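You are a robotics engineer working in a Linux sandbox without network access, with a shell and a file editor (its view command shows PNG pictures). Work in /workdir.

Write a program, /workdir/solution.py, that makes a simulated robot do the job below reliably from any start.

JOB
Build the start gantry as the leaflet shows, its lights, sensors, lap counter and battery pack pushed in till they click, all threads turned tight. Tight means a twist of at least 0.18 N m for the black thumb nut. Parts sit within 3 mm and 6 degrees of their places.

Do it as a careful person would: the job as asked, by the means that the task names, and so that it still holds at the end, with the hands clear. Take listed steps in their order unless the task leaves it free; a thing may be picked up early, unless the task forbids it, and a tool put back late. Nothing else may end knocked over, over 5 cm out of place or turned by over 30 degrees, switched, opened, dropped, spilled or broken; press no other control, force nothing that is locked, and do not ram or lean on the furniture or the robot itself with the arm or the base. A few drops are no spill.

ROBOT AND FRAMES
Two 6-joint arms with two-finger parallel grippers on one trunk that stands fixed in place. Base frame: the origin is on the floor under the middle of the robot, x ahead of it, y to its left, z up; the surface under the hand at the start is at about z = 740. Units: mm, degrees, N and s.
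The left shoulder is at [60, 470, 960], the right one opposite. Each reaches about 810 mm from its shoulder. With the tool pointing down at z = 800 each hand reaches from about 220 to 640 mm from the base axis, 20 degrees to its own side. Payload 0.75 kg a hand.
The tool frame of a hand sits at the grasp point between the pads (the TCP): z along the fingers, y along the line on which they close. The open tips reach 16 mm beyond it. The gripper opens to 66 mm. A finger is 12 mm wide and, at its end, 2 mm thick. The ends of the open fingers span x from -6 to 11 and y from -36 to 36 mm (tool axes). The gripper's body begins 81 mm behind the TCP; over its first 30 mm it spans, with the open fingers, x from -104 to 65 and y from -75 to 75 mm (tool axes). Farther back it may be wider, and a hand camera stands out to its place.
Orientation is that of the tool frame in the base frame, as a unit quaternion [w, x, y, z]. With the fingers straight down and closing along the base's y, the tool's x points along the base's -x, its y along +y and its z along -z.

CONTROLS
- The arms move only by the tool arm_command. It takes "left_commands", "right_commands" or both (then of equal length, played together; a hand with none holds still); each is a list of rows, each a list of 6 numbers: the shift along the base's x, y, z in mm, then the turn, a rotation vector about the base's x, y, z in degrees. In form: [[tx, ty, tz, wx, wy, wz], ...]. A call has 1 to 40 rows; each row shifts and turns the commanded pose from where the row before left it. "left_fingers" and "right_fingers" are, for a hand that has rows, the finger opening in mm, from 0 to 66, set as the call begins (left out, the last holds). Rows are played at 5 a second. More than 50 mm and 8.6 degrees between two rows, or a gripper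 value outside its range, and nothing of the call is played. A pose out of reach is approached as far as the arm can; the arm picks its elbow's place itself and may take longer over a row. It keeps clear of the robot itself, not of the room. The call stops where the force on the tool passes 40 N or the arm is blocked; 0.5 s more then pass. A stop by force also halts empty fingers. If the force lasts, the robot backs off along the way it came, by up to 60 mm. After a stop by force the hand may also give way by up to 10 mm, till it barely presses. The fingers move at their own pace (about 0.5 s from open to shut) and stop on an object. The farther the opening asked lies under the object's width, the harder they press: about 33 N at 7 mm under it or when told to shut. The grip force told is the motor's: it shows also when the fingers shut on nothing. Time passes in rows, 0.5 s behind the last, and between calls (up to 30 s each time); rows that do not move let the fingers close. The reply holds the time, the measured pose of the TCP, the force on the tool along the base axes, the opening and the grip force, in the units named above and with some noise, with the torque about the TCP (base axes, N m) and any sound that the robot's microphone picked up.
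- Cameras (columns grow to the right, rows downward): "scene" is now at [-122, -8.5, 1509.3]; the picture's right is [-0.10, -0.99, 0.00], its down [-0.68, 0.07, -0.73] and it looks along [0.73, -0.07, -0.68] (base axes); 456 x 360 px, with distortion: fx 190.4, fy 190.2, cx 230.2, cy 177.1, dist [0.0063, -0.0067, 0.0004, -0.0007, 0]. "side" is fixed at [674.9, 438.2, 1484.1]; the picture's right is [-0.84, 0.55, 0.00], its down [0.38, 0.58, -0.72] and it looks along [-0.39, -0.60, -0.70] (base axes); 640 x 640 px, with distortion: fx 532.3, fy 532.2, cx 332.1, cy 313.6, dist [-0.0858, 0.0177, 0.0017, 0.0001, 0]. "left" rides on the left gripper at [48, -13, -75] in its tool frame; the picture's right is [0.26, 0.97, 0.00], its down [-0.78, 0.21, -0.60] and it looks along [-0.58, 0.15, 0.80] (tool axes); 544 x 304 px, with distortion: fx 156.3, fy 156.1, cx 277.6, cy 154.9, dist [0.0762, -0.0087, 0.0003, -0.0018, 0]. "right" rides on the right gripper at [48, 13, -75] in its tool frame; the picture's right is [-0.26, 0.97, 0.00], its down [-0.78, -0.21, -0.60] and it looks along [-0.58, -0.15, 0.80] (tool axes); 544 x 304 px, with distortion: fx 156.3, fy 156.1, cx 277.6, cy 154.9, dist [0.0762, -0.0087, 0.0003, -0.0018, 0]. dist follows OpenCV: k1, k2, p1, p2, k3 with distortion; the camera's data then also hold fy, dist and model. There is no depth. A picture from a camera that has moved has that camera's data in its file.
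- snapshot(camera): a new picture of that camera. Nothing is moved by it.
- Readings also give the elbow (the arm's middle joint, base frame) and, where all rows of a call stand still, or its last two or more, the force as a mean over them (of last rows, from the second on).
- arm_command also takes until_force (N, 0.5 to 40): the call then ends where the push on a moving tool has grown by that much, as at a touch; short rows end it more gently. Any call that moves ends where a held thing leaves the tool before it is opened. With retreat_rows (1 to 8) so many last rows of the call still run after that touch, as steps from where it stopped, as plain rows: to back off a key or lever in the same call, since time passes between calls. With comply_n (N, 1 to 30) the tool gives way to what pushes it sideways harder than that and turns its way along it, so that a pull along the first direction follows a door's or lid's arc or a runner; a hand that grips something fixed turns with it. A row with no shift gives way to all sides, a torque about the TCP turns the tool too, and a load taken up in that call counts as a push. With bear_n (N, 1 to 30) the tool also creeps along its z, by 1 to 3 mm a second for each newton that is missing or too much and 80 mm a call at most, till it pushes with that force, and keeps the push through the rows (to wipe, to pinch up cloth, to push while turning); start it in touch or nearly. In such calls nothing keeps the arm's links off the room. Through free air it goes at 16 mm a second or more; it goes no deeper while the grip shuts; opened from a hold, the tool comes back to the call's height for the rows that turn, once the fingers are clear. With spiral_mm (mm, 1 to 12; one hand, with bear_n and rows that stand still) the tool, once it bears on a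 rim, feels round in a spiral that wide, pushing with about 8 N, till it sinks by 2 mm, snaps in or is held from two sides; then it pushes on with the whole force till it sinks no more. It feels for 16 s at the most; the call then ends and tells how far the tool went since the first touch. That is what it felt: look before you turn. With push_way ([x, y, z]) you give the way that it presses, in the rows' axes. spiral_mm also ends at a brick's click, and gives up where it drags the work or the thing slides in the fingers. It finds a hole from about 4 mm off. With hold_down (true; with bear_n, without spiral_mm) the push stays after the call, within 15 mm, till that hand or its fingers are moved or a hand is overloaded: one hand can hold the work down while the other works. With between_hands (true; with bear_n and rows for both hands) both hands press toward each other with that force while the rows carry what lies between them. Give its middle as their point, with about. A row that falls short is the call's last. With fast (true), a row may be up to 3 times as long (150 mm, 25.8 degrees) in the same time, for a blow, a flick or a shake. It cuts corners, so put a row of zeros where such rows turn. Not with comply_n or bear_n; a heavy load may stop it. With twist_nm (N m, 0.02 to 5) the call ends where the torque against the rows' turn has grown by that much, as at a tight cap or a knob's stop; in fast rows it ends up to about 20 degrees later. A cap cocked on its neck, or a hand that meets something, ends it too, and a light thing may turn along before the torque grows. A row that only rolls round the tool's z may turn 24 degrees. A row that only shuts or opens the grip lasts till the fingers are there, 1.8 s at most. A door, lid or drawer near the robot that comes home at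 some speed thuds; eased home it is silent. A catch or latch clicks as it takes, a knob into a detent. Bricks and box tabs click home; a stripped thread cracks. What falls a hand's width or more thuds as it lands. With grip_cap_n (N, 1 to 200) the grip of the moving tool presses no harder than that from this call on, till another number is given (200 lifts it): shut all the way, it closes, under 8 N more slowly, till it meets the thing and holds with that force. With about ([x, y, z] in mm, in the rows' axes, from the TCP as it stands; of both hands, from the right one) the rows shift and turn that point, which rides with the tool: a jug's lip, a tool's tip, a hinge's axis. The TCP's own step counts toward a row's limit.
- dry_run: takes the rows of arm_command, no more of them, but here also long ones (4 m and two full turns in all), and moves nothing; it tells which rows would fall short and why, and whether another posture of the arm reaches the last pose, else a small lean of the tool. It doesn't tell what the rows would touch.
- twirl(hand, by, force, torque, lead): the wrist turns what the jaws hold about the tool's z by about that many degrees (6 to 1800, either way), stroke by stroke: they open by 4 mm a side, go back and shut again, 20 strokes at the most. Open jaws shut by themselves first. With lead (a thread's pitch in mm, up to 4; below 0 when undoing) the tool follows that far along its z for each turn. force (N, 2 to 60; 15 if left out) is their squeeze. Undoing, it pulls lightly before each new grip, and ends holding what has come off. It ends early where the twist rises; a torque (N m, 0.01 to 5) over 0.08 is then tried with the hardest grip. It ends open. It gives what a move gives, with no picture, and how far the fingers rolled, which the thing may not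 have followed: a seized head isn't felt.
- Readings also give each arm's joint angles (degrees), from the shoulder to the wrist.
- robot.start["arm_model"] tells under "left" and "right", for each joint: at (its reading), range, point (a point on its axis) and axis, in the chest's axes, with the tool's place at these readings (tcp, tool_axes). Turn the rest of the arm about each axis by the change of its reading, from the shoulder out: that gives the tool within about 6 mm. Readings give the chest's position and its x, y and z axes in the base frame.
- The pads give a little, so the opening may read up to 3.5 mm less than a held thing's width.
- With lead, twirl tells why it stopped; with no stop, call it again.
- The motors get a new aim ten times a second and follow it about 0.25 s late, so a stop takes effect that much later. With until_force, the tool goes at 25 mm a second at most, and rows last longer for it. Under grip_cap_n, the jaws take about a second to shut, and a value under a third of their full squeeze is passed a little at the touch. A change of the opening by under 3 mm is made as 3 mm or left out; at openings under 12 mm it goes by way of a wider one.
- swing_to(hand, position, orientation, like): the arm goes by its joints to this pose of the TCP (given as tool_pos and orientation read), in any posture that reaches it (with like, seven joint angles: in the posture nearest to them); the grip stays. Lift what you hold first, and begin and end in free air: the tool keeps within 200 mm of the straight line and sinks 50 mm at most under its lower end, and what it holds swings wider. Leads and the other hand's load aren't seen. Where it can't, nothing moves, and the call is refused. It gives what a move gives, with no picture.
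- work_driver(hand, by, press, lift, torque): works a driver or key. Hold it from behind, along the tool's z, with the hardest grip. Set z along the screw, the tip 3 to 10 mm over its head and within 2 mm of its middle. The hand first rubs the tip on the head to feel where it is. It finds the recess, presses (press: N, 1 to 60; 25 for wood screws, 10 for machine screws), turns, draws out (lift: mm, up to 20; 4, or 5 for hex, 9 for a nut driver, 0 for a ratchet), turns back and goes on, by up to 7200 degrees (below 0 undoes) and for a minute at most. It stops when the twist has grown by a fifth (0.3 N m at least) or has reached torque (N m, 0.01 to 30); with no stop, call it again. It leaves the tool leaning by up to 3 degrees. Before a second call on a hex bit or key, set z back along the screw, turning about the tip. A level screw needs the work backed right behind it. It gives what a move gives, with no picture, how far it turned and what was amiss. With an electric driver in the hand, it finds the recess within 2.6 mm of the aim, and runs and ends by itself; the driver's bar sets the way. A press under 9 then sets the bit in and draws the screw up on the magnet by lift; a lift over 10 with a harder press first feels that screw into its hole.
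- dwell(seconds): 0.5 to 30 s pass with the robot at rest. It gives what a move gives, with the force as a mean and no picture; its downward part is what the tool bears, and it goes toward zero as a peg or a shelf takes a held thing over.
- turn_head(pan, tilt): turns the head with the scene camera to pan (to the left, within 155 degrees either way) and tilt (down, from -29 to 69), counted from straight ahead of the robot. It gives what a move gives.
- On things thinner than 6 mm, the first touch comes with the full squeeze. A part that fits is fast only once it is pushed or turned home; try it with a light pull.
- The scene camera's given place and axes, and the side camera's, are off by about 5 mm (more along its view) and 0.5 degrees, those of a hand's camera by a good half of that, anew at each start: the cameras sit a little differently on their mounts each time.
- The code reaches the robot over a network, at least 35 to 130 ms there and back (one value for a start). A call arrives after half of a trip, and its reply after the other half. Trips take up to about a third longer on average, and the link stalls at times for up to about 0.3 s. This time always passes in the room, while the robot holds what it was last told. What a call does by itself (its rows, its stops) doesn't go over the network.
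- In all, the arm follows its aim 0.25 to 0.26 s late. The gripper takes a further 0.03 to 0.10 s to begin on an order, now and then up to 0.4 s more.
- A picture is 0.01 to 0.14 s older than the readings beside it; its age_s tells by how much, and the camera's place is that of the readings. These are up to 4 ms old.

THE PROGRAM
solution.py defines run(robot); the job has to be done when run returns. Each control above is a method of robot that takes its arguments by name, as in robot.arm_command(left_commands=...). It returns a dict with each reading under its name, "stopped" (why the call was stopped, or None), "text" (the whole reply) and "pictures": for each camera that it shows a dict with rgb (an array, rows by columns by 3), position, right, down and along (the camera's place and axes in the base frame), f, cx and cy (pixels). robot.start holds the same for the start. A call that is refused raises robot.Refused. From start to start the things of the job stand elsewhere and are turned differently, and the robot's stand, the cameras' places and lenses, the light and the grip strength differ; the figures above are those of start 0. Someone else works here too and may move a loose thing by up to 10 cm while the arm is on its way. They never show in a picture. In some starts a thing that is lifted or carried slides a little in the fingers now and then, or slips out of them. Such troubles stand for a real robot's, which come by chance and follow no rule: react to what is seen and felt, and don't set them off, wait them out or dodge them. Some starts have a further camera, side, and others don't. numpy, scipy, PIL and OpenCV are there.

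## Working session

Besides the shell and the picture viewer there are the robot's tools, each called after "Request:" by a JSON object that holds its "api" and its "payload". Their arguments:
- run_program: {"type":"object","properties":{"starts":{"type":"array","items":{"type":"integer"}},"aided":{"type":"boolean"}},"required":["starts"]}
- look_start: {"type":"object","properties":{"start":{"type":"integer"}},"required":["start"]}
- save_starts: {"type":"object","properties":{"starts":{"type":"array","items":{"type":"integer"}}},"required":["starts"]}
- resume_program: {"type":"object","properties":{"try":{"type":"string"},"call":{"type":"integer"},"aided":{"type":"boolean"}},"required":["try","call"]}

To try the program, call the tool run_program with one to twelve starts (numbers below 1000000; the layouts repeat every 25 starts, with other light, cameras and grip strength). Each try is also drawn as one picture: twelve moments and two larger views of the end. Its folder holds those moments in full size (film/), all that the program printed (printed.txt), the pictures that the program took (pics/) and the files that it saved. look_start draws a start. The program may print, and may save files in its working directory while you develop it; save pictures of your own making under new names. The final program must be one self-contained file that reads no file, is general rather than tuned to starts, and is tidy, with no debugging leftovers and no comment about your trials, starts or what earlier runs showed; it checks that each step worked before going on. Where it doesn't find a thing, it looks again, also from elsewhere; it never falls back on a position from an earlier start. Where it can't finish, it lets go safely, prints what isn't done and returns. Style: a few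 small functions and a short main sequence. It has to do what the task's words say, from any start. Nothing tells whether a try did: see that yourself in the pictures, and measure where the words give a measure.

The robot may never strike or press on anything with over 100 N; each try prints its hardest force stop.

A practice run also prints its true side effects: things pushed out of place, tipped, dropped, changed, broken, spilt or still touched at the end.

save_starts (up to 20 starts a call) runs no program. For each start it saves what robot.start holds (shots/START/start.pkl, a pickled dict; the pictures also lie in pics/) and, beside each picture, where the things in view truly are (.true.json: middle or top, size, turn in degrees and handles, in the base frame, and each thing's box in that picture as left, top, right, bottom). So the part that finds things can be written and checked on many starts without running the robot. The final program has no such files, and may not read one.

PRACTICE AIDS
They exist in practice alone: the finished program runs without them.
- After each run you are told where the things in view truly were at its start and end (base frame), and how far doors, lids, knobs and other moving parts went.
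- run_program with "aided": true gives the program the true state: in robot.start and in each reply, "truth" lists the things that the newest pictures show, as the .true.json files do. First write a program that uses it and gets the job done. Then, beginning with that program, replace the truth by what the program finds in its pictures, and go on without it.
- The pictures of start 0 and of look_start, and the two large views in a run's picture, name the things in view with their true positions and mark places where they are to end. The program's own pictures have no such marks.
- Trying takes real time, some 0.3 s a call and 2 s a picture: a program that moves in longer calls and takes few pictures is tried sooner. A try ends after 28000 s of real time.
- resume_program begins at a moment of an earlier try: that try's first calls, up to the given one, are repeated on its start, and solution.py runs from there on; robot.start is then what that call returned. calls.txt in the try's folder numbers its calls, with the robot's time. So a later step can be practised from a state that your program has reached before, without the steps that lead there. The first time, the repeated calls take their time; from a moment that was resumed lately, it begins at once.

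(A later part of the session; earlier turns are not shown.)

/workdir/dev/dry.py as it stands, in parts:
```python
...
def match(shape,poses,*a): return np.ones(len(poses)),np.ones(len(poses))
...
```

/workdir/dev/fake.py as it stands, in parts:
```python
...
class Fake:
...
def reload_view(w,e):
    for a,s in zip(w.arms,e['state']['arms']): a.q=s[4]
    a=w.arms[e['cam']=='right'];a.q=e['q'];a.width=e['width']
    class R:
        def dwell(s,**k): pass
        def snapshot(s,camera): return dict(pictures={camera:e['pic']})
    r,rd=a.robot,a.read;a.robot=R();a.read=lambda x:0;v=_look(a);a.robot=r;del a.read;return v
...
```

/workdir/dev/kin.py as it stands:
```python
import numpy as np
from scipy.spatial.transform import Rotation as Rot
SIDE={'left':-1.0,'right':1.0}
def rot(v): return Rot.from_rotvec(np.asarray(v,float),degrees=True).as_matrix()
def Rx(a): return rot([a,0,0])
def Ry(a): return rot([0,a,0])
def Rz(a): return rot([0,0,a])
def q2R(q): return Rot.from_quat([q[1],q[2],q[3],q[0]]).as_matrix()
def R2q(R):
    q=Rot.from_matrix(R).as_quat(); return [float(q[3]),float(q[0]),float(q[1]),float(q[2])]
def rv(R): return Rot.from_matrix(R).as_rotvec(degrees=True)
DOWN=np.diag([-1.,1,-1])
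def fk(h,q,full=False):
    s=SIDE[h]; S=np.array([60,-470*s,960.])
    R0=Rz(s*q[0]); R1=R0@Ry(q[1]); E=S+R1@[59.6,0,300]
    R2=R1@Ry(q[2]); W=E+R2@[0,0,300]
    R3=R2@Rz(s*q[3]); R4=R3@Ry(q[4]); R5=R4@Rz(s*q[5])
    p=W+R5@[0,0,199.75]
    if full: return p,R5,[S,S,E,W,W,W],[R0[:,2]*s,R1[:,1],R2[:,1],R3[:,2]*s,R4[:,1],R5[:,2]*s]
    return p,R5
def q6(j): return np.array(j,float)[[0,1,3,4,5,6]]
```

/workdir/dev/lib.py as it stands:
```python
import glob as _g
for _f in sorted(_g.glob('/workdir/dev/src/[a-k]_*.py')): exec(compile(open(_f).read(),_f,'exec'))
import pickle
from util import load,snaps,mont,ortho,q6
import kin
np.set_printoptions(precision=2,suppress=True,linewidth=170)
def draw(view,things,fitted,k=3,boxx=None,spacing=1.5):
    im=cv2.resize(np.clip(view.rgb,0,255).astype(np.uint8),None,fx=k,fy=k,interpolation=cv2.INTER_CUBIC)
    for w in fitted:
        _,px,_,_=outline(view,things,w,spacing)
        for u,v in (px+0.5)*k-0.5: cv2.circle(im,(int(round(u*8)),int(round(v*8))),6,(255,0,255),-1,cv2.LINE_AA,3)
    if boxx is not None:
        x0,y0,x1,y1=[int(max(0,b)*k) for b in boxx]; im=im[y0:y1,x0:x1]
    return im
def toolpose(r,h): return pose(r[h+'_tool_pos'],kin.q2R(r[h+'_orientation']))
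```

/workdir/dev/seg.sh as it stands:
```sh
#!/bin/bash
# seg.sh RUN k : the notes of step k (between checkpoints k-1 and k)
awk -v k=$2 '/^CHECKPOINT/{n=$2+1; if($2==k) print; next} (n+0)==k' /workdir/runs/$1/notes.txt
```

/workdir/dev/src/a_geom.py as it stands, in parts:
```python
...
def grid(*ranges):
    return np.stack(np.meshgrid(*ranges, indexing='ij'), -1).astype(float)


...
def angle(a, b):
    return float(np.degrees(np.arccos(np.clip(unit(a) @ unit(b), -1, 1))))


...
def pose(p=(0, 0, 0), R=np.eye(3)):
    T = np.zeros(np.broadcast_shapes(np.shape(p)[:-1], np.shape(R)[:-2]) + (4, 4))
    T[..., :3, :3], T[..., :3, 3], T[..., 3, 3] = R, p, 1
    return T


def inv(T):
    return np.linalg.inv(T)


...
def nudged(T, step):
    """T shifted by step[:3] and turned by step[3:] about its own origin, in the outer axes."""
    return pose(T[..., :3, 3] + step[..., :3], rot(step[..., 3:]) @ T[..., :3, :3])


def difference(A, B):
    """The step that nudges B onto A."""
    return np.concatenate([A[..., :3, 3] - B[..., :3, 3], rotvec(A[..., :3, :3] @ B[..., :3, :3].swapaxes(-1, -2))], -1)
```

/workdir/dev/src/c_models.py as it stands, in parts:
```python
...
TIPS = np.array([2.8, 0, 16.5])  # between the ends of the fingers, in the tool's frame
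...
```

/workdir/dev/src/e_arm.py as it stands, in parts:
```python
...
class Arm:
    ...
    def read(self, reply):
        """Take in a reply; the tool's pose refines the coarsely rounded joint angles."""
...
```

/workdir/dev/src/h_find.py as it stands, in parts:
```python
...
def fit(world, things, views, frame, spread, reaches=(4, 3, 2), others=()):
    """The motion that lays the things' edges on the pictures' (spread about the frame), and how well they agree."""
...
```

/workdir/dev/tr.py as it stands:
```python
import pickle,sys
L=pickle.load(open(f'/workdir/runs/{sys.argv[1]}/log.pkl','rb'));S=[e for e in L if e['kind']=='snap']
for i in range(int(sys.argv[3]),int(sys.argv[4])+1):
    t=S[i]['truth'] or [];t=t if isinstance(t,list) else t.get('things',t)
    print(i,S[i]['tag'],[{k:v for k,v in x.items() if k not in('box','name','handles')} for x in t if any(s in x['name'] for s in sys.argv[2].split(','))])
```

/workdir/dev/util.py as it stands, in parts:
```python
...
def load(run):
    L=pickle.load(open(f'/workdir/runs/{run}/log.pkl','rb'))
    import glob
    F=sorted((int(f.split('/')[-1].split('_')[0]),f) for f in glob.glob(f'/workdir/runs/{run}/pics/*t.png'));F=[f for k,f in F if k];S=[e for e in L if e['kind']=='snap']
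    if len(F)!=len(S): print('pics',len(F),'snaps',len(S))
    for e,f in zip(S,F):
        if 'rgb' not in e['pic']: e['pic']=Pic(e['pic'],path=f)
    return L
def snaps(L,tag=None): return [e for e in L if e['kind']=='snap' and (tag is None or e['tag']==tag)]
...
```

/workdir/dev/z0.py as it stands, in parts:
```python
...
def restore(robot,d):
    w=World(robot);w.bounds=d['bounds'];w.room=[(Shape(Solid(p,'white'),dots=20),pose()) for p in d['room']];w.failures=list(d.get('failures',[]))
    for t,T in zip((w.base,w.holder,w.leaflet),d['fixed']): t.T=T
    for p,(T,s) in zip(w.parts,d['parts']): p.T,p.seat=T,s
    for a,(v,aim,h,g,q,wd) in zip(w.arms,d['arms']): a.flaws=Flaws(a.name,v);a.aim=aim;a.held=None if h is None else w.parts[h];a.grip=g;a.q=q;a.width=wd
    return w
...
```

```bash
cd /workdir/dev; python tr.py 026_start152 sensor 91 96 | cut -c1-280; echo; python tr.py 026_start157 sensor 88 92| cut -c1-280;python tr.py 026_start157 yellow 102 106| cut -c1-280;python tr.py 026_start157 green 112 116| cut -c1-280; python tr.py 026_start157 counter 124 128| cut -c1-280; python tr.py 026_start164 nut 77 83| cut -c1-280; ./seg.sh 026_start166 4 | cut -c1-150 | grep -v 'settle\|then' | tail -120
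```

```text
91 pick [{'centre': [460.0, 23.0, 839.0], 'size': [20.0, 20.0, 38.0], 'yaw': -167.0, 'tilt': 0, 'foot_top_z': [820.0, 858.0]}, {'centre': [273.0, -334.0, 750.0], 'size': [20.0, 20.0, 38.0], 'yaw': 171.0, 'tilt': 90, 'foot_top_z': [740.0, 760.0]}]
92 set_down [{'centre': [460.0, 23.0, 839.0], 'size': [20.0, 20.0, 38.0], 'yaw': -167.0, 'tilt': 0, 'foot_top_z': [820.0, 858.0]}, {'centre': [293.0, -104.0, 780.0], 'size': [20.0, 20.0, 38.0], 'yaw': 89.0, 'tilt': 90, 'foot_top_z': [767.0, 793.0]}]
93 pick [{'centre': [460.0, 23.0, 839.0], 'size': [20.0, 20.0, 38.0], 'yaw': -167.0, 'tilt': 0, 'foot_top_z': [820.0, 858.0]}, {'centre': [293.0, -112.0, 750.0], 'size': [20.0, 20.0, 38.0], 'yaw': -90.0, 'tilt': 90, 'foot_top_z': [737.0, 763.0]}]
94 look_at [{'centre': [460.0, 23.0, 839.0], 'size': [20.0, 20.0, 38.0], 'yaw': -167.0, 'tilt': 0, 'foot_top_z': [820.0, 858.0]}, {'centre': [293.0, -112.0, 750.0], 'size': [20.0, 20.0, 38.0], 'yaw': -90.0, 'tilt': 90, 'foot_top_z': [737.0, 763.0]}]
95 look_at [{'centre': [460.0, 23.0, 839.0], 'size': [20.0, 20.0, 38.0], 'yaw': -167.0, 'tilt': 0, 'foot_top_z': [820.0, 858.0]}, {'centre': [293.0, -112.0, 750.0], 'size': [20.0, 20.0, 38.0], 'yaw': -90.0, 'tilt': 90, 'foot_top_z': [737.0, 763.0]}]
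96 look_at [{'centre': [460.0, 23.0, 839.0], 'size': [20.0, 20.0, 38.0], 'yaw': -167.0, 'tilt': 0, 'foot_top_z': [820.0, 858.0]}, {'centre': [293.0, -112.0, 750.0], 'size': [20.0, 20.0, 38.0], 'yaw': -90.0, 'tilt': 90, 'foot_top_z': [737.0, 763.0]}]

88 pick [{'centre': [267.0, -188.0, 750.0], 'size': [20.0, 20.0, 38.0], 'yaw': -21.0, 'tilt': 90, 'foot_top_z': [740.0, 760.0]}, {'centre': [410.0, 25.0, 839.0], 'size': [20.0, 20.0, 38.0], 'yaw': -176.0, 'tilt': 0, 'foot_top_z': [820.0, 858.0]}]
89 set_down [{'centre': [266.0, -7.0, 780.0], 'size': [20.0, 20.0, 38.0], 'yaw': -141.0, 'tilt': 90, 'foot_top_z': [770.0, 791.0]}, {'centre': [410.0, 25.0, 839.0], 'size': [20.0, 20.0, 38.0], 'yaw': -176.0, 'tilt': 0, 'foot_top_z': [820.0, 858.0]}]
90 pick [{'centre': [259.0, -11.0, 750.0], 'size': [20.0, 20.0, 38.0], 'yaw': -135.0, 'tilt': 90, 'foot_top_z': [736.0, 764.0]}, {'centre': [410.0, 25.0, 839.0], 'size': [20.0, 20.0, 38.0], 'yaw': -176.0, 'tilt': 0, 'foot_top_z': [820.0, 858.0]}]
91 look_at [{'centre': [259.0, -11.0, 750.0], 'size': [20.0, 20.0, 38.0], 'yaw': -135.0, 'tilt': 90, 'foot_top_z': [736.0, 764.0]}, {'centre': [410.0, 25.0, 839.0], 'size': [20.0, 20.0, 38.0], 'yaw': -176.0, 'tilt': 0, 'foot_top_z': [820.0, 858.0]}]
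92 look_at [{'centre': [259.0, -11.0, 750.0], 'size': [20.0, 20.0, 38.0], 'yaw': -135.0, 'tilt': 90, 'foot_top_z': [736.0, 764.0]}, {'centre': [410.0, 25.0, 839.0], 'size': [20.0, 20.0, 38.0], 'yaw': -176.0, 'tilt': 0, 'foot_top_z': [820.0, 858.0]}]
102 pick [{'centre': [205.0, -352.0, 752.0], 'size': [24.0, 24.0, 44.0], 'yaw': 180.0, 'tilt': 94, 'foot_top_z': [736.0, 767.0]}]
103 set_down [{'centre': [266.0, -118.0, 785.0], 'size': [24.0, 24.0, 44.0], 'yaw': -132.0, 'tilt': 92, 'foot_top_z': [768.0, 802.0]}]
104 pick [{'centre': [258.0, -122.0, 752.0], 'size': [24.0, 24.0, 44.0], 'yaw': -131.0, 'tilt': 94, 'foot_top_z': [736.0, 768.0]}]
105 look_at [{'centre': [258.0, -122.0, 752.0], 'size': [24.0, 24.0, 44.0], 'yaw': -131.0, 'tilt': 94, 'foot_top_z': [736.0, 768.0]}]
106 look_at [{'centre': [258.0, -122.0, 752.0], 'size': [24.0, 24.0, 44.0], 'yaw': -131.0, 'tilt': 94, 'foot_top_z': [736.0, 768.0]}]
112 pick [{'centre': [328.0, -438.0, 752.0], 'size': [24.0, 24.0, 44.0], 'yaw': -117.0, 'tilt': 94, 'foot_top_z': [734.0, 770.0]}]
113 set_down [{'centre': [265.0, -118.0, 784.0], 'size': [24.0, 24.0, 44.0], 'yaw': 37.0, 'tilt': 92, 'foot_top_z': [768.0, 800.0]}]
114 pick [{'centre': [257.0, -124.0, 752.0], 'size': [24.0, 24.0, 44.0], 'yaw': -125.0, 'tilt': 94, 'foot_top_z': [734.0, 770.0]}]
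115 look_at [{'centre': [257.0, -124.0, 752.0], 'size': [24.0, 24.0, 44.0], 'yaw': -125.0, 'tilt': 94, 'foot_top_z': [734.0, 770.0]}]
116 look_at [{'centre': [257.0, -124.0, 752.0], 'size': [24.0, 24.0, 44.0], 'yaw': -125.0, 'tilt': 94, 'foot_top_z': [734.0, 770.0]}]
124 pick [{'centre': [266.0, -199.0, 749.0], 'size': [54.0, 18.0, 46.0], 'yaw': -179.0, 'tilt': 90, 'foot_top_z': [740.0, 758.0]}]
125 set_down [{'centre': [265.0, -9.0, 795.0], 'size': [54.0, 18.0, 46.0], 'yaw': -135.0, 'tilt': 1, 'foot_top_z': [771.0, 818.0]}]
126 pick [{'centre': [252.0, 10.0, 749.0], 'size': [54.0, 18.0, 46.0], 'yaw': -135.0, 'tilt': 90, 'foot_top_z': [740.0, 758.0]}]
127 look_at [{'centre': [252.0, 10.0, 749.0], 'size': [54.0, 18.0, 46.0], 'yaw': -135.0, 'tilt': 90, 'foot_top_z': [740.0, 758.0]}]
128 look_at [{'centre': [252.0, 10.0, 749.0], 'size': [54.0, 18.0, 46.0], 'yaw': -135.0, 'tilt': 90, 'foot_top_z': [740.0, 758.0]}]
77 pick [{'centre': [298.0, 226.0, 747.0], 'size': [26.0, 26.0, 15.0], 'yaw': 133.0, 'tilt': 0, 'foot_top_z': [740.0, 755.0]}, {'centre': [510.0, 85.0, 849.0], 'size': [26.0, 26.0, 15.0], 'yaw': 14.0, 'tilt': 0, 'foot_top_z': [842.0, 857.0]}]
78 set_down [{'centre': [298.0, 3.0, 779.0], 'size': [26.0, 26.0, 15.0], 'yaw': -125.0, 'tilt': 4, 'foot_top_z': [771.0, 788.0]}, {'centre': [510.0, 85.0, 849.0], 'size': [26.0, 26.0, 15.0], 'yaw': 14.0, 'tilt': 0, 'foot_top_z': [842.0, 857.0]}]
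79 pick [{'centre': [316.0, -60.0, 747.0], 'size': [26.0, 26.0, 15.0], 'yaw': -116.0, 'tilt': 0, 'foot_top_z': [740.0, 755.0]}, {'centre': [510.0, 85.0, 849.0], 'size': [26.0, 26.0, 15.0], 'yaw': 14.0, 'tilt': 0, 'foot_top_z': [842.0, 857.0]}]
80 look_at [{'centre': [316.0, -60.0, 747.0], 'size': [26.0, 26.0, 15.0], 'yaw': -116.0, 'tilt': 0, 'foot_top_z': [740.0, 755.0]}, {'centre': [510.0, 85.0, 849.0], 'size': [26.0, 26.0, 15.0], 'yaw': 14.0, 'tilt': 0, 'foot_top_z': [842.0, 857.0]}]
81 look_at [{'centre': [316.0, -60.0, 747.0], 'size': [26.0, 26.0, 15.0], 'yaw': -116.0, 'tilt': 0, 'foot_top_z': [740.0, 755.0]}, {'centre': [510.0, 85.0, 849.0], 'size': [26.0, 26.0, 15.0], 'yaw': 14.0, 'tilt': 0, 'foot_top_z': [842.0, 857.0]}]
82 look_at [{'centre': [316.0, -60.0, 747.0], 'size': [26.0, 26.0, 15.0], 'yaw': -116.0, 'tilt': 0, 'foot_top_z': [740.0, 755.0]}, {'centre': [510.0, 85.0, 849.0], 'size': [26.0, 26.0, 15.0], 'yaw': 14.0, 'tilt': 0, 'foot_top_z': [842.0, 857.0]}]
83 pick [{'centre': [316.0, -60.0, 747.0], 'size': [26.0, 26.0, 15.0], 'yaw': -116.0, 'tilt': 0, 'foot_top_z': [740.0, 755.0]}, {'centre': [510.0, 85.0, 849.0], 'size': [26.0, 26.0, 15.0], 'yaw': 14.0, 'tilt': 0, 'foot_top_z': [842.0, 857.0]}]
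 # 65 call 389 t 717.10
  gantry 0.91 [-0.5, 0.2, 0.4, -0.1, -0.6, 0.2]
      || stopped in row 14 (left hand): the torque grew by the amount asked; the commanded pose is now the measured one
  stopped -0.04 24.60 [2.3, -0.2, 1.7]
 # 66 call 397 t 732.10
  gantry 0.91 [-0.0, 0.1, 0.4, -0.1, -0.6, -0.0]
  step 0.02 24.80 [-7.1, 7.0, -0.3]
  step 0.05 24.80 [-3.4, 3.0, 0.3]
  step 0.05 24.80 [-2.1, 1.7, -6.0]
  step 0.04 24.80 [3.2, -1.9, -3.5]
  step 0.04 24.80 [6.4, -5.5, 0.2]
  step 0.04 24.80 [-10.0, 8.7, -0.2]
  step 0.04 24.80 [4.0, -3.4, -4.4]
  step 0.03 24.80 [6.7, -6.6, -3.4]
  step 0.01 24.80 [-1.7, 1.3, 0.8]
  step 0.01 24.80 [-0.1, 0.3, 0.9]
  step 0.09 24.80 [-8.7, 9.1, -3.1]
  step 0.03 24.80 [-6.7, 6.6, -2.3]
 # 67 call 415 t 753.10
  gantry 0.92 [0.6, -0.1, 0.4, -0.1, -0.3, 0.1]
      || stopped in row 14 (left hand): the torque grew by the amount asked; the commanded pose is now the measured one
  stopped -0.07 24.30 [0.1, -0.6, 0.7]
 # 68 call 423 t 767.00
  gantry 0.90 [-0.8, 0.0, 0.4, -0.2, -0.5, 0.2]
  step 0.03 24.80 [-8.2, 9.2, -0.1]
  step -0.01 24.80 [1.9, 0.6, 6.4]
  step 0.02 24.80 [4.0, -2.5, 4.8]
  step 0.01 24.70 [5.5, -5.0, 5.9]
  step 0.00 24.70 [-7.4, 6.2, 1.4]
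  step 0.04 24.70 [-6.7, 6.4, 1.1]
  step 0.06 24.70 [-8.3, 6.6, -0.6]
  step 0.02 24.70 [5.8, -5.0, 7.9]
  step 0.03 24.70 [4.3, -4.8, 9.1]
  step 0.05 24.70 [-6.2, 5.5, 2.5]
  step 0.04 24.70 [-4.8, 5.2, 2.0]
  step 0.07 24.70 [-6.8, 7.9, 0.4]
 # 69 call 441 t 788.00
  gantry 0.90 [0.3, 0.3, 0.0, -0.3, -0.4, 0.1]
      || stopped in row 10 (left hand): the torque grew by the amount asked; the commanded pose is now the measured one
  stopped -0.07 24.30 [5.1, -4.9, 1.2]
 # 70 call 449 t 801.70
  gantry 0.91 [-0.8, 0.0, 0.5, -0.3, -0.8, 0.1]
  step 0.05 24.40 [10.6, -9.4, -3.3]
  step 0.06 24.40 [12.8, -11.4, -1.3]
  step 0.01 24.40 [6.0, -4.8, -4.0]
  step 0.03 24.40 [5.5, -4.7, -5.2]
  step 0.06 24.40 [6.5, -5.9, -4.1]
  step 0.03 24.40 [8.0, -6.9, -4.2]
  step 0.06 24.40 [-2.9, 2.5, -5.8]
  step 0.08 24.40 [9.9, -9.4, -1.7]
  step 0.01 24.40 [-7.8, 7.0, 0.1]
  step 0.03 24.40 [-4.8, 3.7, -0.8]
  step 0.01 24.40 [12.5, -10.2, -3.5]
  step 0.09 24.40 [9.3, -10.0, -3.0]
 # 71 call 467 t 823.60
  gantry 0.90 [0.2, 0.2, 0.3, -0.4, -0.8, -0.1]
      || stopped in row 16 (left hand): the torque grew by the amount asked; the commanded pose is now the measured one
  stopped -0.05 24.70 [0.9, -1.3, 1.5]
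 # 72 call 475 t 840.40
  gantry 0.91 [0.2, -0.7, 0.3, -0.2, -0.5, -0.1]
  step 0.03 24.30 [-7.9, 8.0, -3.7]
  step -0.00 24.30 [1.9, -1.9, 2.8]
  step 0.06 24.30 [-2.5, 1.7, -6.1]
  step 0.04 24.30 [11.7, -11.7, -1.9]
  step 0.04 24.30 [-6.7, 4.8, -3.8]
  step 0.05 24.30 [-8.9, 8.2, -0.1]
  step 0.05 24.30 [11.5, -10.8, -0.6]
  step 0.03 24.30 [6.6, -5.3, -3.8]
  step 0.02 24.30 [-1.4, 1.0, -5.0]
  step 0.01 24.30 [-6.1, 4.3, -3.6]
  step 0.01 24.30 [-9.7, 9.5, -1.6]
  step 0.05 24.30 [4.6, -4.0, -3.8]
 # 73 call 493 t 861.50
  gantry 0.91 [0.2, -0.8, 0.6, 0.1, -0.5, -0.1]
      || stopped in row 11 (left hand): the torque grew by the amount asked; the commanded pose is now the measured one
  stopped -0.05 24.80 [0.6, 0.2, 0.5]
 # 74 call 501 t 875.50
  gantry 0.91 [-0.2, 0.3, 0.6, 0.1, -0.5, 0.1]
  step 0.06 24.80 [12.6, -12.2, -2.9]
  step 0.02 24.80 [-9.8, 9.3, -1.3]
  step 0.03 24.80 [-4.4, 4.1, -0.9]
  step 0.07 24.80 [-0.2, 1.0, 5.2]
  step 0.00 24.80 [-7.3, 5.7, 1.9]
  step 0.05 24.80 [-6.9, 7.1, 0.4]
  step 0.04 24.80 [-6.5, 8.1, 1.2]
  step 0.05 24.80 [-9.5, 6.7, -2.2]
  step 0.05 24.80 [-4.7, 4.1, 0.1]
  step 0.04 24.80 [-2.8, 3.0, 1.8]
  step 0.06 24.80 [-3.7, 3.7, 1.5]
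  step 0.06 24.80 [-4.4, 3.8, 1.2]
 # 75 call 519 t 896.80
  gantry 0.91 [-0.2, 0.5, 0.6, -0.3, -0.5, 0.2]
  turned 0.02 24.20 [2.9, -3.0, -3.1] [-0.4, 0.1, 1.4, -0.4, -0.1, 0.3]
 # 76 call 527 t 923.40
  gantry 0.88 [0.2, 0.1, 0.1, -0.3, -0.4, 0.0]
  turned 0.07 24.30 [7.8, -8.1, -0.8] [-0.8, -0.9, 0.3, -0.4, -0.3, 0.8]
** TROUBLE the thumb nut does not get tight
tighten left 0.00 38
 # 77 call 540 t 960.50
  gantry 0.91 [-0.2, -0.7, 0.7, 0.2, -0.6, 0.1]
  left 0.88 [0.2, 0.6, -2.2, 0.4, 0.1, -0.3]
 # 78 call 542 t 962.20
  gantry 0.92 [-0.0, -0.0, 0.6, 0.2, -0.6, 0.1]
  turned 0.07 24.60 [8.9, -7.1, -0.6] [-0.5, -0.3, -0.1, -0.3, 0.1, 0.7]
 # 79 call 549 t 988.10
  gantry 0.90 [-0.1, -0.2, 0.7, 0.3, -0.6, 0.0]
  turned 0.16 24.30 [9.3, -9.6, -2.6] [0.3, 0.1, -1.9, -0.0, 0.3, 1.4]
 # 80 call 556 t 1012.90
  gantry 0.89 [-0.2, 0.2, 0.5, 0.1, -0.5, 0.1]
  step 0.06 24.40 [11.9, -11.9, -1.0]
  step 0.17 24.30 [-2.9, 3.9, 0.2]
  step 0.27 24.30 [0.2, 0.1, 3.2]
  step 0.37 24.30 [-10.6, 9.8, -1.1]
 # 81 call 567 t 1026.30
  gantry 0.90 [-0.0, 0.2, 0.5, 0.1, -0.5, 0.0]
  step 0.10 24.40 [-10.5, 9.5, -0.9]
  step 0.14 24.30 [11.0, -11.3, -0.3]
  step 0.24 24.30 [-8.4, 7.8, -0.8]
  step 0.35 24.30 [-7.5, 6.3, 0.5]
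CHECKPOINT 4 call 576 t 1039.10 cpu 104
```

```bash
cd /workdir/dev; grep -B32 -A14 'not home -0.76' /workdir/runs/026_start153/notes.txt | grep -v 'settle\|then' | cut -c1-150; grep -A22 'not home -1.56' /workdir/runs/026_start153/notes.txt | grep -v 'settle\|then' | cut -c1-150; echo ......; ./seg.sh 026_start153 11 | grep -v 'settle\|then' | cut -c1-150 | tail -62
```

```text
  grip [0.66, 0.56] [0.7, -0.2, -0.4, -0.1, -0.1, -0.1]
  gantry 0.64 [-0.2, -0.5, 0.4, -0.0, -0.5, -0.2]
  aim [-0.4, 0.6, 47.3] 47.39 [-0.0, 0.7, 0.1] [-1.6, -2.7, -2.2]
 # 108 call 699 t 1409.50
  grip [0.62, 0.35] [-0.1, 0.0, 0.2, 0.0, 0.2, 0.1]
  gantry 0.69 [0.2, -0.2, 0.2, -0.3, -0.5, -0.0]
  aim [-0.7, -0.4, 24.4] 24.38 [0.1, 0.1, -0.1] [-1.8, -0.7, 1.7]
  probe [0.7, 1.0, 2.5, 0.1, -0.4, 0.3] [1.1, 0.3, 4.7]
  wiggled [-0.6, 0.3, -4.1, -0.0, 0.1, 0.3] [1.3, 1.2, 0.4]
 # 109 call 705 t 1422.00
  grip [0.58, 0.39] [-0.0, -0.1, 0.3, -0.0, 0.8, -0.0]
  gantry 0.71 [-0.5, 0.2, 0.0, -0.2, -0.7, -0.0]
  aim [0.2, 0.4, 11.2] 11.21 [0.2, -0.4, 0.3] [0.5, 0.3, 1.4]
  feed 9.57 [-0.4, 0.3, 0.8, 0.3, -0.4, 0.1] [-3.8, -5.0, 1.4]
  feed 3.79 [-0.3, 0.3, 2.2, 0.1, -0.4, 0.0] [0.5, -1.2, 3.2]
  feed -2.00 [0.2, 0.4, 2.0, 0.1, -0.4, -0.0] [1.1, 1.0, 2.1]
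  push 6 [0.7, 0.2, -0.5, 0.3, -0.2, 0.3] [-2.2, -3.1, 9.6]
  push 11 [0.7, 0.3, -0.6, 0.4, -0.1, 0.2] [-2.9, -5.0, 15.4]
  push 16 [0.9, 0.3, -0.8, 0.4, -0.1, 0.1] [-3.7, -2.8, 22.9]
  push 21 [1.1, 0.3, -1.0, 0.5, -0.1, -0.0] [-2.8, -4.1, 28.5]
  push 26 [1.5, 0.5, -1.4, 0.8, 0.1, 0.0] [-5.0, -5.5, 34.8]
 # 110 call 716 t 1434.60
  grip [0.7, 0.32] [-0.5, -0.1, 1.2, 0.0, 1.1, 0.0]
  gantry 0.68 [1.2, -0.2, 0.2, -0.1, -0.2, 0.0]
  aim [1.8, 1.8, -0.9] -0.76 [1.4, -1.4, 0.0] [-0.3, -0.7, -1.5]
** not home -0.76
  feed -2.00 [-1.1, 0.7, 0.8, 0.2, -0.1, 0.2] [-5.8, -7.5, 3.3]
  push 6 [0.2, 0.7, -1.8, 0.3, -0.3, 0.3] [4.2, 2.7, 9.1]
  push 11 [0.5, 0.8, -2.0, 0.4, -0.3, 0.3] [0.2, -0.7, 15.9]
  push 16 [0.5, 0.7, -2.2, 0.4, -0.2, 0.2] [0.0, -0.9, 21.9]
  push 21 [0.4, 0.6, -2.3, 0.5, 0.1, 0.2] [-6.5, -8.6, 25.5]
  push 26 [0.7, 0.7, -2.6, 0.5, -0.0, 0.1] [-3.6, -6.2, 32.3]
  push 31 [0.9, 0.7, -2.9, 0.6, 0.0, 0.1] [-3.8, -6.2, 38.7]
 # 111 call 727 t 1446.30
  grip [0.7, 0.53] [-0.3, -0.1, 0.8, 0.0, 1.2, 0.0]
  gantry 0.68 [-0.4, 0.1, -0.1, -0.1, -0.2, 0.0]
  aim [2.3, 1.9, -1.7] -1.56 [1.1, -1.2, 0.1] [-3.6, -4.6, -0.2]
** not home -1.56
** not home -1.56
  feed -2.00 [-0.4, 0.8, 0.4, 0.3, -0.1, 0.6] [-6.0, -6.8, 2.7]
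  push 6 [-0.0, 0.9, -2.0, 0.2, -0.1, 0.2] [-3.8, -5.8, 8.2]
  push 11 [0.4, 0.8, -2.6, 0.3, -0.0, 0.1] [0.9, -0.1, 15.0]
      || heard: snap
  push 16 [0.8, 1.1, -3.7, 0.5, -0.1, 0.1] [-1.3, -3.0, 19.6]
CHECKPOINT 6 call 739 t 1465.20 cpu 141
plan lane sensor 3.62 right 20 None
 # 112 call 745 t 1476.60
pick lane sensor right lean 29.58 0.85 1.15 [0.6, -0.3, -0.1, -0.3, -0.1, -0.8]
  miss [1.7, -0.8, 0.3, -0.2, -0.3, -0.0]
  miss [3.0, -0.8, 0.8, -0.2, -0.4, -0.1]
  width 18.20 20
plan lane sensor 1.58 right 19.20 None
 # 113 call 757 t 1502.80
  grip [0.75, 0.6] [0.2, 0.1, 0.2, 0.0, 0.1, 0.1]
  gantry 0.89 [-0.2, 1.0, 0.5, -0.0, -0.0, -0.0]
  aim [0.9, -2.9, 46.2] 46.25 [0.2, 0.1, -0.4] [1.7, 0.6, -1.0]
......
plan lap counter 13.39 right 46 [397.2, 6.9, 767.0]
 # 128 call 888 t 1776.90
pick lap counter right lean 29.98 0.88 1.30 [-0.8, 0.1, -2.3, -0.2, -0.2, -0.0]
  miss [0.7, -0.3, -0.4, 0.0, -0.2, 0.0]
  miss [2.3, -0.5, 1.4, -0.0, -0.5, -0.0]
  width 44.80 46
plan lap counter 10.37 right 45.80 [397.2, 6.9, 767.0]
 # 129 call 902 t 1814.90
  grip [0.8, 0.62] [0.2, -0.2, 0.1, -0.2, -1.2, -0.0]
  down [0.8, 1.1, -1.4, -0.1, -0.2, 0.2]
plan lap counter 3.68 left 18 None
 # 130 call 913 t 1839.80
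pick lap counter left lean 45.25 0.90 1.28 [2.8, -2.7, -0.6, 0.2, -0.2, 0.6]
  miss [0.1, -1.1, 0.2, -0.3, 0.1, -0.0]
  miss [1.4, -2.3, 2.4, -0.6, -0.1, 0.0]
  width 17.00 18
plan lap counter 0.66 left 18.00 None
 # 131 call 925 t 1865.50
  grip [0.57, 0.2] [0.8, 0.5, -2.1, -0.4, -0.2, 0.8]
  gantry 0.92 [-0.3, -0.5, -1.1, -0.3, -0.3, 0.1]
  aim [-0.7, 1.2, 39.6] 39.67 [0.0, -0.3, -1.1] [2.1, -1.7, -1.2]
 # 132 call 928 t 1869.70
  grip [0.6, 0.36] [0.1, -0.2, -0.4, -0.0, -0.4, 0.2]
  gantry 0.86 [-0.3, -0.5, -1.2, -0.4, -0.3, 0.1]
  aim [0.9, 1.4, 15.3] 15.45 [0.7, 0.1, 0.1] [-4.9, 3.8, 2.9]
  probe [1.7, -1.9, 5.4, -0.5, -0.5, -0.1] [-7.1, 6.1, 7.9]
  wiggled [1.3, -0.5, 3.6, -0.7, 0.4, -0.5] [-1.8, 6.8, 11.0]
 # 133 call 934 t 1882.20
  grip [0.61, 0.34] [0.0, -0.1, -0.2, -0.1, -0.4, -0.4]
  gantry 0.86 [0.5, 0.3, -1.0, -0.3, -0.2, 0.1]
  aim [0.4, -0.8, 7.8] 7.93 [-0.4, 0.6, -0.2] [-1.6, 6.0, 10.3]
  feed -2.00 [0.9, -0.7, 9.6, -0.5, 0.3, -0.2] [-8.3, 10.0, 13.8]
  wiggled [1.7, -0.8, 9.1, -0.8, 0.6, -0.5] [-8.9, 11.8, 15.5]
 # 134 call 939 t 1890.60
  grip [0.59, 0.41] [-0.0, -0.1, -0.2, -0.4, -0.2, -0.6]
  gantry 0.86 [-0.1, -0.3, -0.8, -0.3, -0.2, 0.1]
  aim [0.5, -0.5, 7.4] 7.70 [-0.7, 1.3, -0.4] [-1.7, 2.1, 0.1]
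** not home 7.70
  feed 3.35 [0.8, -0.4, 3.7, -0.6, 0.1, -0.4] [-4.8, 8.4, 8.8]
  feed -2.00 [0.9, -0.4, 8.8, -0.7, 0.1, -0.4] [-15.0, 14.9, 17.1]
  wiggled [1.6, -0.2, 8.2, -1.1, 0.4, -0.6] [-9.4, 12.5, 15.0]
 # 135 call 946 t 1901.30
  grip [0.63, 0.65] [-1.0, 1.0, 5.4, 1.5, 8.0, -0.8]
  gantry 0.83 [0.1, -0.2, -0.9, -0.3, -0.1, 0.0]
  aim [-0.2, -7.1, 3.7] 6.14 [-9.1, 0.3, 0.9] [0.7, 1.0, -0.1]
** not home 6.14
  feed 2.57 [-1.1, -4.4, -3.5, -0.2, 0.3, 0.1] [-2.2, -1.7, -2.8]
  feed -2.00 [-1.0, -4.4, 1.1, -0.2, 0.0, -0.2] [-2.4, 1.2, 2.2]
  push 6 [-0.9, -4.5, -1.4, -0.2, -0.5, -0.6] [-1.5, -0.3, 7.8]
  push 11 [-0.8, -3.8, -3.4, -0.1, -0.5, -0.5] [-2.9, -0.1, 13.5]
      || heard: snap
  push 16 [-0.5, -3.1, -5.1, 0.3, -0.4, -0.6] [-5.6, 1.2, 18.7]
CHECKPOINT 11 call 955 t 1913.40 cpu 182
```

```bash
cd /workdir/dev; cat fake.py; cat t55.py; cat /workdir/runs/026_start153/printed.txt | head; ls /workdir/runs/026_start153/; du -sh /workdir/runs; df -h /workdir | tail -1
```

```text
exec(open("lib.py").read())
exec(open('z0.py').read().replace("open('notes.txt','w',buffering=1)","__import__('sys').stdout"))
class Fake:
    class Refused(Exception): pass
    def __init__(s,n=1): s.start=pickle.load(open(f'/workdir/shots/{n}/start.pkl','rb'));s.n=s.t=0
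    def turn_head(s,**k): pass
    def snapshot(s,camera): s.pic=s.start['pictures'][camera];return s.start
import util
def reload_view(w,e):
    for a,s in zip(w.arms,e['state']['arms']): a.q=s[4]
    a=w.arms[e['cam']=='right'];a.q=e['q'];a.width=e['width']
    class R:
        def dwell(s,**k): pass
        def snapshot(s,camera): return dict(pictures={camera:e['pic']})
    r,rd=a.robot,a.read;a.robot=R();a.read=lambda x:0;v=_look(a);a.robot=r;del a.read;return v
def surveyed(run):
    L=load(run);n=int(run.split('start')[1]);w=restore(Fake(n%25),pickle.load(open(f'/workdir/runs/{run}/state_survey.pkl','rb')));w.room=w.room[:3]
    S=snaps(L);k=[e['tag'] for e in S].index('look_at');return w,[reload_view(w,e) for e in S[k:]],n
def truths(run):
    import re
    txt=open(f'/workdir/runs/{run}/printed.txt').read()
    return util.truth(int(run.split('start')[1]))
import pickle,sys,re,numpy as np
np.set_printoptions(precision=1,suppress=True,linewidth=200)
# error of 'aim' in z against the truth, at the first three looks of each insertion
names={'thumb':('nut',108.5),'lane':('sensor',80),'red':('red',89),'yellow':('yellow',89),'green':('green',89),'post':('post',6),'lap':('counter',6),'battery':('battery',6),'beam':('beam',86)}
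for run in sys.argv[1:]:
    S=[e for e in pickle.load(open(f'{run}/log.pkl','rb')) if e['kind']=='snap'];out={};cur=None;n=0
    for l in open(f'{run}/notes.txt'):
        if l.startswith('plan'): cur=l.split()[1];n=0
        if l.startswith(' # '): i=int(l.split()[1])
        if l.startswith('  aim') and cur and i<len(S):
            n+=1
            if n!=2: continue
            v=eval(re.search(r'\[.*?\]',l).group());t=S[i]['truth'] or [];nm,z=names[cur]
            c=[x for x in t if nm in x['name'] and x.get('tilt',0)<5]
            if not c: continue
            x=min(c,key=lambda x:abs(x['foot_top_z'][0]-740-z-v[2]))
            foot=x['centre'][2]-x['size'][2]/2*0-( {'nut':7.25,'sensor':19,'post':53,'counter':23,'battery':24,'beam':8}.get(nm,22))
            out.setdefault(nm if nm not in('red','yellow','green') else 'light',[]).append(round(v[2]+z+740-foot,1))
    print(run[-3:],out)
** not home -0.76 1434.6
** not home -1.56 1446.3
** not home 7.70 1890.6
** not home 6.14 1901.3
calls.txt
film
film.png
log.pkl
notes.txt
pics
printed.txt
solution.py
state_0.pkl
state_1.pkl
state_10.pkl
state_11.pkl
state_12.pkl
state_2.pkl
state_3.pkl
state_4.pkl
state_5.pkl
state_6.pkl
state_7.pkl
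state_8.pkl
state_9.pkl
2.0G	/workdir/runs
/dev/vda        252G  3.5G   78G   5% /
```

```bash
cd /workdir/dev; cat lib.py | head -30; cat > t61.py <<'E'
exec(open("fake.py").read())
import sys,glob
def NOTE(*a): pass
def hyp(arm,view,rng_=30):
    world, part, pads = arm.world, arm.held, arm.tool @ pose(TIPS - 7 * Z)
    steps = grid(np.arange(-8, 9, 2), 0, np.arange(-8, 11, 2), 0, np.arange(-rng_, rng_+1, 5), 0).reshape(-1, 6)
    poses = pads @ nudged(pose(), steps) @ inv(pads) @ arm.tool @ arm.grip
    sc=match(part.shape, poses, [view], 2)[0]
    pen=np.linalg.norm(steps/[8,1,8,1,30,1],axis=1)
    results = []
    for T in [arm.tool @ arm.grip, poses[sc.argmax()], poses[(sc*(1-0.12*pen)).argmax()]]:
        part.T = T
        motion, agreement = fit(world, [part], [view], pads, [1.5, 0.4, 1.5, 0.6, 2.5, 0.6], (5, 3, 2))
        results.append((motion @ T,agreement))
    scores, seen = np.hstack([match(part.shape, T[None], [view], 1,[(part.shape, T)]) for T, _ in results])
    return [(T,a,s,n,difference(inv(pads)@T@inv(arm.grip)@pose(TIPS-7*Z),pose())) for (T,a),s,n in zip(results,scores,seen)]
out=[];rng=np.random.default_rng(int(sys.argv[1]))
for r in sorted(glob.glob('/workdir/runs/02[46]_*'))[int(sys.argv[1])::2]:
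    run=r.split('/')[-1];S=snaps(load(run));n=int(run.split('start')[1]);prev=None
    for i,e in enumerate(S):
        first=e['tag'] in('take_aim','set_down') and prev=='pick';prev=e['tag']
        if not (first or e['tag']=='take_aim' and rng.random()<0.15): continue
        w=restore(Fake(n%25),e['state']);v=reload_view(w,e);a=w.arms[e['cam']=='right']
        if not a.held: continue
        h=hyp(a,v,40);ref=h[0][0];g=inv(a.tool)@ref;P=pose(TIPS-7*Z)
        st=np.array([rng.normal()*2,0,rng.normal()*3,0,rng.normal()*14,0]);a.grip=P@nudged(pose(),st)@inv(P)@g
        out.append(dict(run=run,i=i,name=a.held.sort.name,h=h,st=st,p=hyp(a,v,40),mid=a.held.shape.middle))
pickle.dump(out,open(f'/tmp/t61_{sys.argv[1]}.pkl','wb'))
E
(time python t61.py 0) > /tmp/a0 2>&1 & (time python t61.py 1) > /tmp/a1 2>&1; wait; cat /tmp/a0 /tmp/a1
```

```text
import glob as _g
for _f in sorted(_g.glob('/workdir/dev/src/[a-k]_*.py')): exec(compile(open(_f).read(),_f,'exec'))
import pickle
from util import load,snaps,mont,ortho,q6
import kin
np.set_printoptions(precision=2,suppress=True,linewidth=170)
def draw(view,things,fitted,k=3,boxx=None,spacing=1.5):
    im=cv2.resize(np.clip(view.rgb,0,255).astype(np.uint8),None,fx=k,fy=k,interpolation=cv2.INTER_CUBIC)
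    for w in fitted:
        _,px,_,_=outline(view,things,w,spacing)
        for u,v in (px+0.5)*k-0.5: cv2.circle(im,(int(round(u*8)),int(round(v*8))),6,(255,0,255),-1,cv2.LINE_AA,3)
    if boxx is not None:
        x0,y0,x1,y1=[int(max(0,b)*k) for b in boxx]; im=im[y0:y1,x0:x1]
    return im
def toolpose(r,h): return pose(r[h+'_tool_pos'],kin.q2R(r[h+'_orientation']))

real	2m54.385s
user	2m50.054s
sys	0m1.328s

real	3m7.043s
user	3m2.293s
sys	0m1.266s
```

```bash
cd /workdir/dev; cat > t62.py <<'E'
exec(open("lib.py").read())
D=sum((pickle.load(open(f'/tmp/t61_{i}.pkl','rb')) for i in (0,1)),[])
bad={('026_start154',i) for i in range(122,140)}|{('026_start153',135)}
def pick(h,idx,fee,per,col):
    N=max(h[k][3] for k in idx)+20
    s=[h[k][1]+col*h[k][2]/N-(fee if k else 0)-per*abs(h[k][4][4]) for k in idx];return h[idx[int(np.argmax(s))]][0]
def err(d,T,R):
    e=difference(T@pose(d['mid']),R@pose(d['mid']));return np.linalg.norm(e[:3])>2.5 or angle(T[:3,2],R[:3,2])>5
D=[d for d in D if (d['run'],d['i']) not in bad];print(len(D))
for idx in [(0,1),(0,2),(0,1,2)]:
  for fee,per,col in [(0.1,0,0),(0.1,0.004,0),(0.1,0,0.5),(0.1,0.004,0.5),(0.05,0.004,0.5),(0.05,0.004,1),(0.1,0.003,1)]:
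    sw=[(d['run'][-3:],d['i']) for d in D if err(d,pick(d['h'],idx,fee,per,col),d['h'][0][0])]
    f=[d for d in D if err(d,pick(d['p'],idx,fee,per,col),d['h'][0][0])]
    print(idx,fee,per,col,'fail',len(f),{n:sum(d['name']==n for d in f) for n in sorted({d['name'] for d in f})},sw)
E
python t62.py
```

```text
425
(0, 1) 0.1 0 0 fail 161 {'battery pack': 10, 'beam': 6, 'green light': 7, 'lane sensor': 9, 'lap counter': 16, 'post': 54, 'red light': 5, 'thumb nut': 50, 'yellow light': 4} [('141', 79), ('148', 113), ('156', 105), ('166', 138)]
(0, 1) 0.1 0.004 0 fail 166 {'battery pack': 9, 'beam': 6, 'green light': 8, 'lane sensor': 13, 'lap counter': 17, 'post': 53, 'red light': 5, 'thumb nut': 51, 'yellow light': 4} [('141', 79), ('148', 113), ('156', 105), ('166', 138)]
(0, 1) 0.1 0 0.5 fail 166 {'battery pack': 13, 'beam': 6, 'green light': 7, 'lane sensor': 10, 'lap counter': 16, 'post': 55, 'red light': 5, 'thumb nut': 50, 'yellow light': 4} [('141', 79), ('149', 108), ('153', 137), ('140', 115), ('142', 113), ('148', 113), ('152', 122), ('156', 105), ('162', 120), ('166', 138), ('166', 140)]
(0, 1) 0.1 0.004 0.5 fail 166 {'battery pack': 12, 'beam': 6, 'green light': 7, 'lane sensor': 12, 'lap counter': 16, 'post': 54, 'red light': 5, 'thumb nut': 50, 'yellow light': 4} [('141', 79), ('153', 137), ('148', 113), ('156', 105), ('162', 120), ('166', 138)]
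(0, 1) 0.05 0.004 0.5 fail 164 {'battery pack': 13, 'beam': 6, 'green light': 7, 'lane sensor': 9, 'lap counter': 16, 'post': 54, 'red light': 5, 'thumb nut': 50, 'yellow light': 4} [('141', 79), ('153', 137), ('140', 115), ('148', 113), ('156', 105), ('162', 120), ('166', 138)]
(0, 1) 0.05 0.004 1 fail 163 {'battery pack': 13, 'beam': 6, 'green light': 6, 'lane sensor': 8, 'lap counter': 16, 'post': 55, 'red light': 5, 'thumb nut': 50, 'yellow light': 4} [('141', 79), ('145', 40), ('149', 108), ('153', 137), ('157', 33), ('164', 135), ('140', 115), ('142', 113), ('148', 113), ('150', 130), ('152', 36), ('152', 122), ('156', 38), ('156', 105), ('162', 120), ('166', 138), ('166', 140)]
(0, 1) 0.1 0.003 1 fail 168 {'battery pack': 13, 'beam': 6, 'green light': 7, 'lane sensor': 13, 'lap counter': 15, 'post': 55, 'red light': 5, 'thumb nut': 50, 'yellow light': 4} [('141', 79), ('145', 40), ('149', 108), ('153', 137), ('157', 33), ('140', 115), ('142', 113), ('148', 113), ('152', 122), ('156', 105), ('162', 120), ('166', 138), ('166', 140)]
(0, 2) 0.1 0 0 fail 148 {'battery pack': 11, 'beam': 6, 'green light': 6, 'lane sensor': 7, 'lap counter': 12, 'post': 50, 'red light': 4, 'thumb nut': 50, 'yellow light': 2} [('153', 137), ('148', 113), ('154', 121), ('156', 105), ('166', 138)]
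(0, 2) 0.1 0.004 0 fail 151 {'battery pack': 9, 'beam': 6, 'green light': 7, 'lane sensor': 10, 'lap counter': 12, 'post': 49, 'red light': 5, 'thumb nut': 50, 'yellow light': 3} [('148', 113), ('154', 121), ('156', 105), ('166', 138)]
(0, 2) 0.1 0 0.5 fail 150 {'battery pack': 13, 'beam': 6, 'green light': 5, 'lane sensor': 7, 'lap counter': 12, 'post': 51, 'red light': 4, 'thumb nut': 50, 'yellow light': 2} [('149', 108), ('153', 137), ('148', 113), ('154', 121), ('154', 141), ('156', 105), ('162', 120), ('166', 138), ('166', 140)]
(0, 2) 0.1 0.004 0.5 fail 152 {'battery pack': 12, 'beam': 6, 'green light': 6, 'lane sensor': 10, 'lap counter': 12, 'post': 50, 'red light': 4, 'thumb nut': 50, 'yellow light': 2} [('153', 137), ('148', 113), ('154', 121), ('154', 141), ('156', 105), ('162', 120), ('166', 138)]
(0, 2) 0.05 0.004 0.5 fail 144 {'battery pack': 13, 'beam': 6, 'green light': 4, 'lane sensor': 5, 'lap counter': 11, 'post': 50, 'red light': 3, 'thumb nut': 50, 'yellow light': 2} [('153', 137), ('148', 113), ('154', 121), ('154', 141), ('156', 105), ('162', 120), ('166', 138)]
(0, 2) 0.05 0.004 1 fail 144 {'battery pack': 13, 'beam': 6, 'green light': 3, 'lane sensor': 5, 'lap counter': 11, 'post': 51, 'red light': 3, 'thumb nut': 50, 'yellow light': 2} [('149', 108), ('153', 137), ('157', 33), ('157', 34), ('164', 135), ('148', 113), ('150', 130), ('152', 36), ('152', 122), ('154', 121), ('154', 141), ('156', 105), ('162', 120), ('166', 138), ('166', 140)]
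(0, 2) 0.1 0.003 1 fail 151 {'battery pack': 13, 'beam': 6, 'green light': 5, 'lane sensor': 9, 'lap counter': 11, 'post': 51, 'red light': 4, 'thumb nut': 50, 'yellow light': 2} [('149', 108), ('153', 137), ('157', 33), ('148', 113), ('152', 122), ('154', 121), ('154', 141), ('156', 105), ('162', 120), ('166', 138), ('166', 140)]
(0, 1, 2) 0.1 0 0 fail 149 {'battery pack': 11, 'beam': 6, 'green light': 6, 'lane sensor': 7, 'lap counter': 12, 'post': 50, 'red light': 4, 'thumb nut': 51, 'yellow light': 2} [('141', 79), ('153', 137), ('148', 113), ('154', 121), ('156', 105), ('166', 138)]
(0, 1, 2) 0.1 0.004 0 fail 150 {'battery pack': 9, 'beam': 6, 'green light': 7, 'lane sensor': 9, 'lap counter': 12, 'post': 49, 'red light': 5, 'thumb nut': 51, 'yellow light': 2} [('141', 79), ('148', 113), ('154', 121), ('156', 105), ('166', 138)]
(0, 1, 2) 0.1 0 0.5 fail 150 {'battery pack': 13, 'beam': 6, 'green light': 5, 'lane sensor': 7, 'lap counter': 12, 'post': 51, 'red light': 4, 'thumb nut': 50, 'yellow light': 2} [('141', 79), ('149', 108), ('153', 137), ('140', 115), ('142', 113), ('148', 113), ('152', 122), ('154', 121), ('154', 141), ('156', 105), ('162', 120), ('166', 138), ('166', 140)]
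(0, 1, 2) 0.1 0.004 0.5 fail 152 {'battery pack': 12, 'beam': 6, 'green light': 6, 'lane sensor': 9, 'lap counter': 12, 'post': 50, 'red light': 4, 'thumb nut': 51, 'yellow light': 2} [('141', 79), ('153', 137), ('148', 113), ('154', 121), ('154', 141), ('156', 105), ('162', 120), ('166', 138)]
(0, 1, 2) 0.05 0.004 0.5 fail 146 {'battery pack': 13, 'beam': 6, 'green light': 4, 'lane sensor': 5, 'lap counter': 12, 'post': 50, 'red light': 3, 'thumb nut': 51, 'yellow light': 2} [('141', 79), ('153', 137), ('140', 115), ('148', 113), ('154', 121), ('154', 141), ('156', 105), ('162', 120), ('166', 138)]
(0, 1, 2) 0.05 0.004 1 fail 147 {'battery pack': 13, 'beam': 6, 'green light': 3, 'lane sensor': 6, 'lap counter': 12, 'post': 51, 'red light': 3, 'thumb nut': 51, 'yellow light': 2} [('141', 79), ('145', 40), ('149', 108), ('153', 137), ('157', 33), ('157', 34), ('164', 135), ('140', 115), ('142', 113), ('148', 113), ('150', 130), ('152', 36), ('152', 122), ('154', 121), ('154', 141), ('156', 38), ('156', 105), ('162', 120), ('166', 138), ('166', 140)]
(0, 1, 2) 0.1 0.003 1 fail 152 {'battery pack': 13, 'beam': 6, 'green light': 5, 'lane sensor': 9, 'lap counter': 11, 'post': 51, 'red light': 4, 'thumb nut': 51, 'yellow light': 2} [('141', 79), ('145', 40), ('149', 108), ('153', 137), ('157', 33), ('140', 115), ('142', 113), ('148', 113), ('152', 122), ('154', 121), ('154', 141), ('156', 105), ('162', 120), ('166', 138), ('166', 140)]
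```

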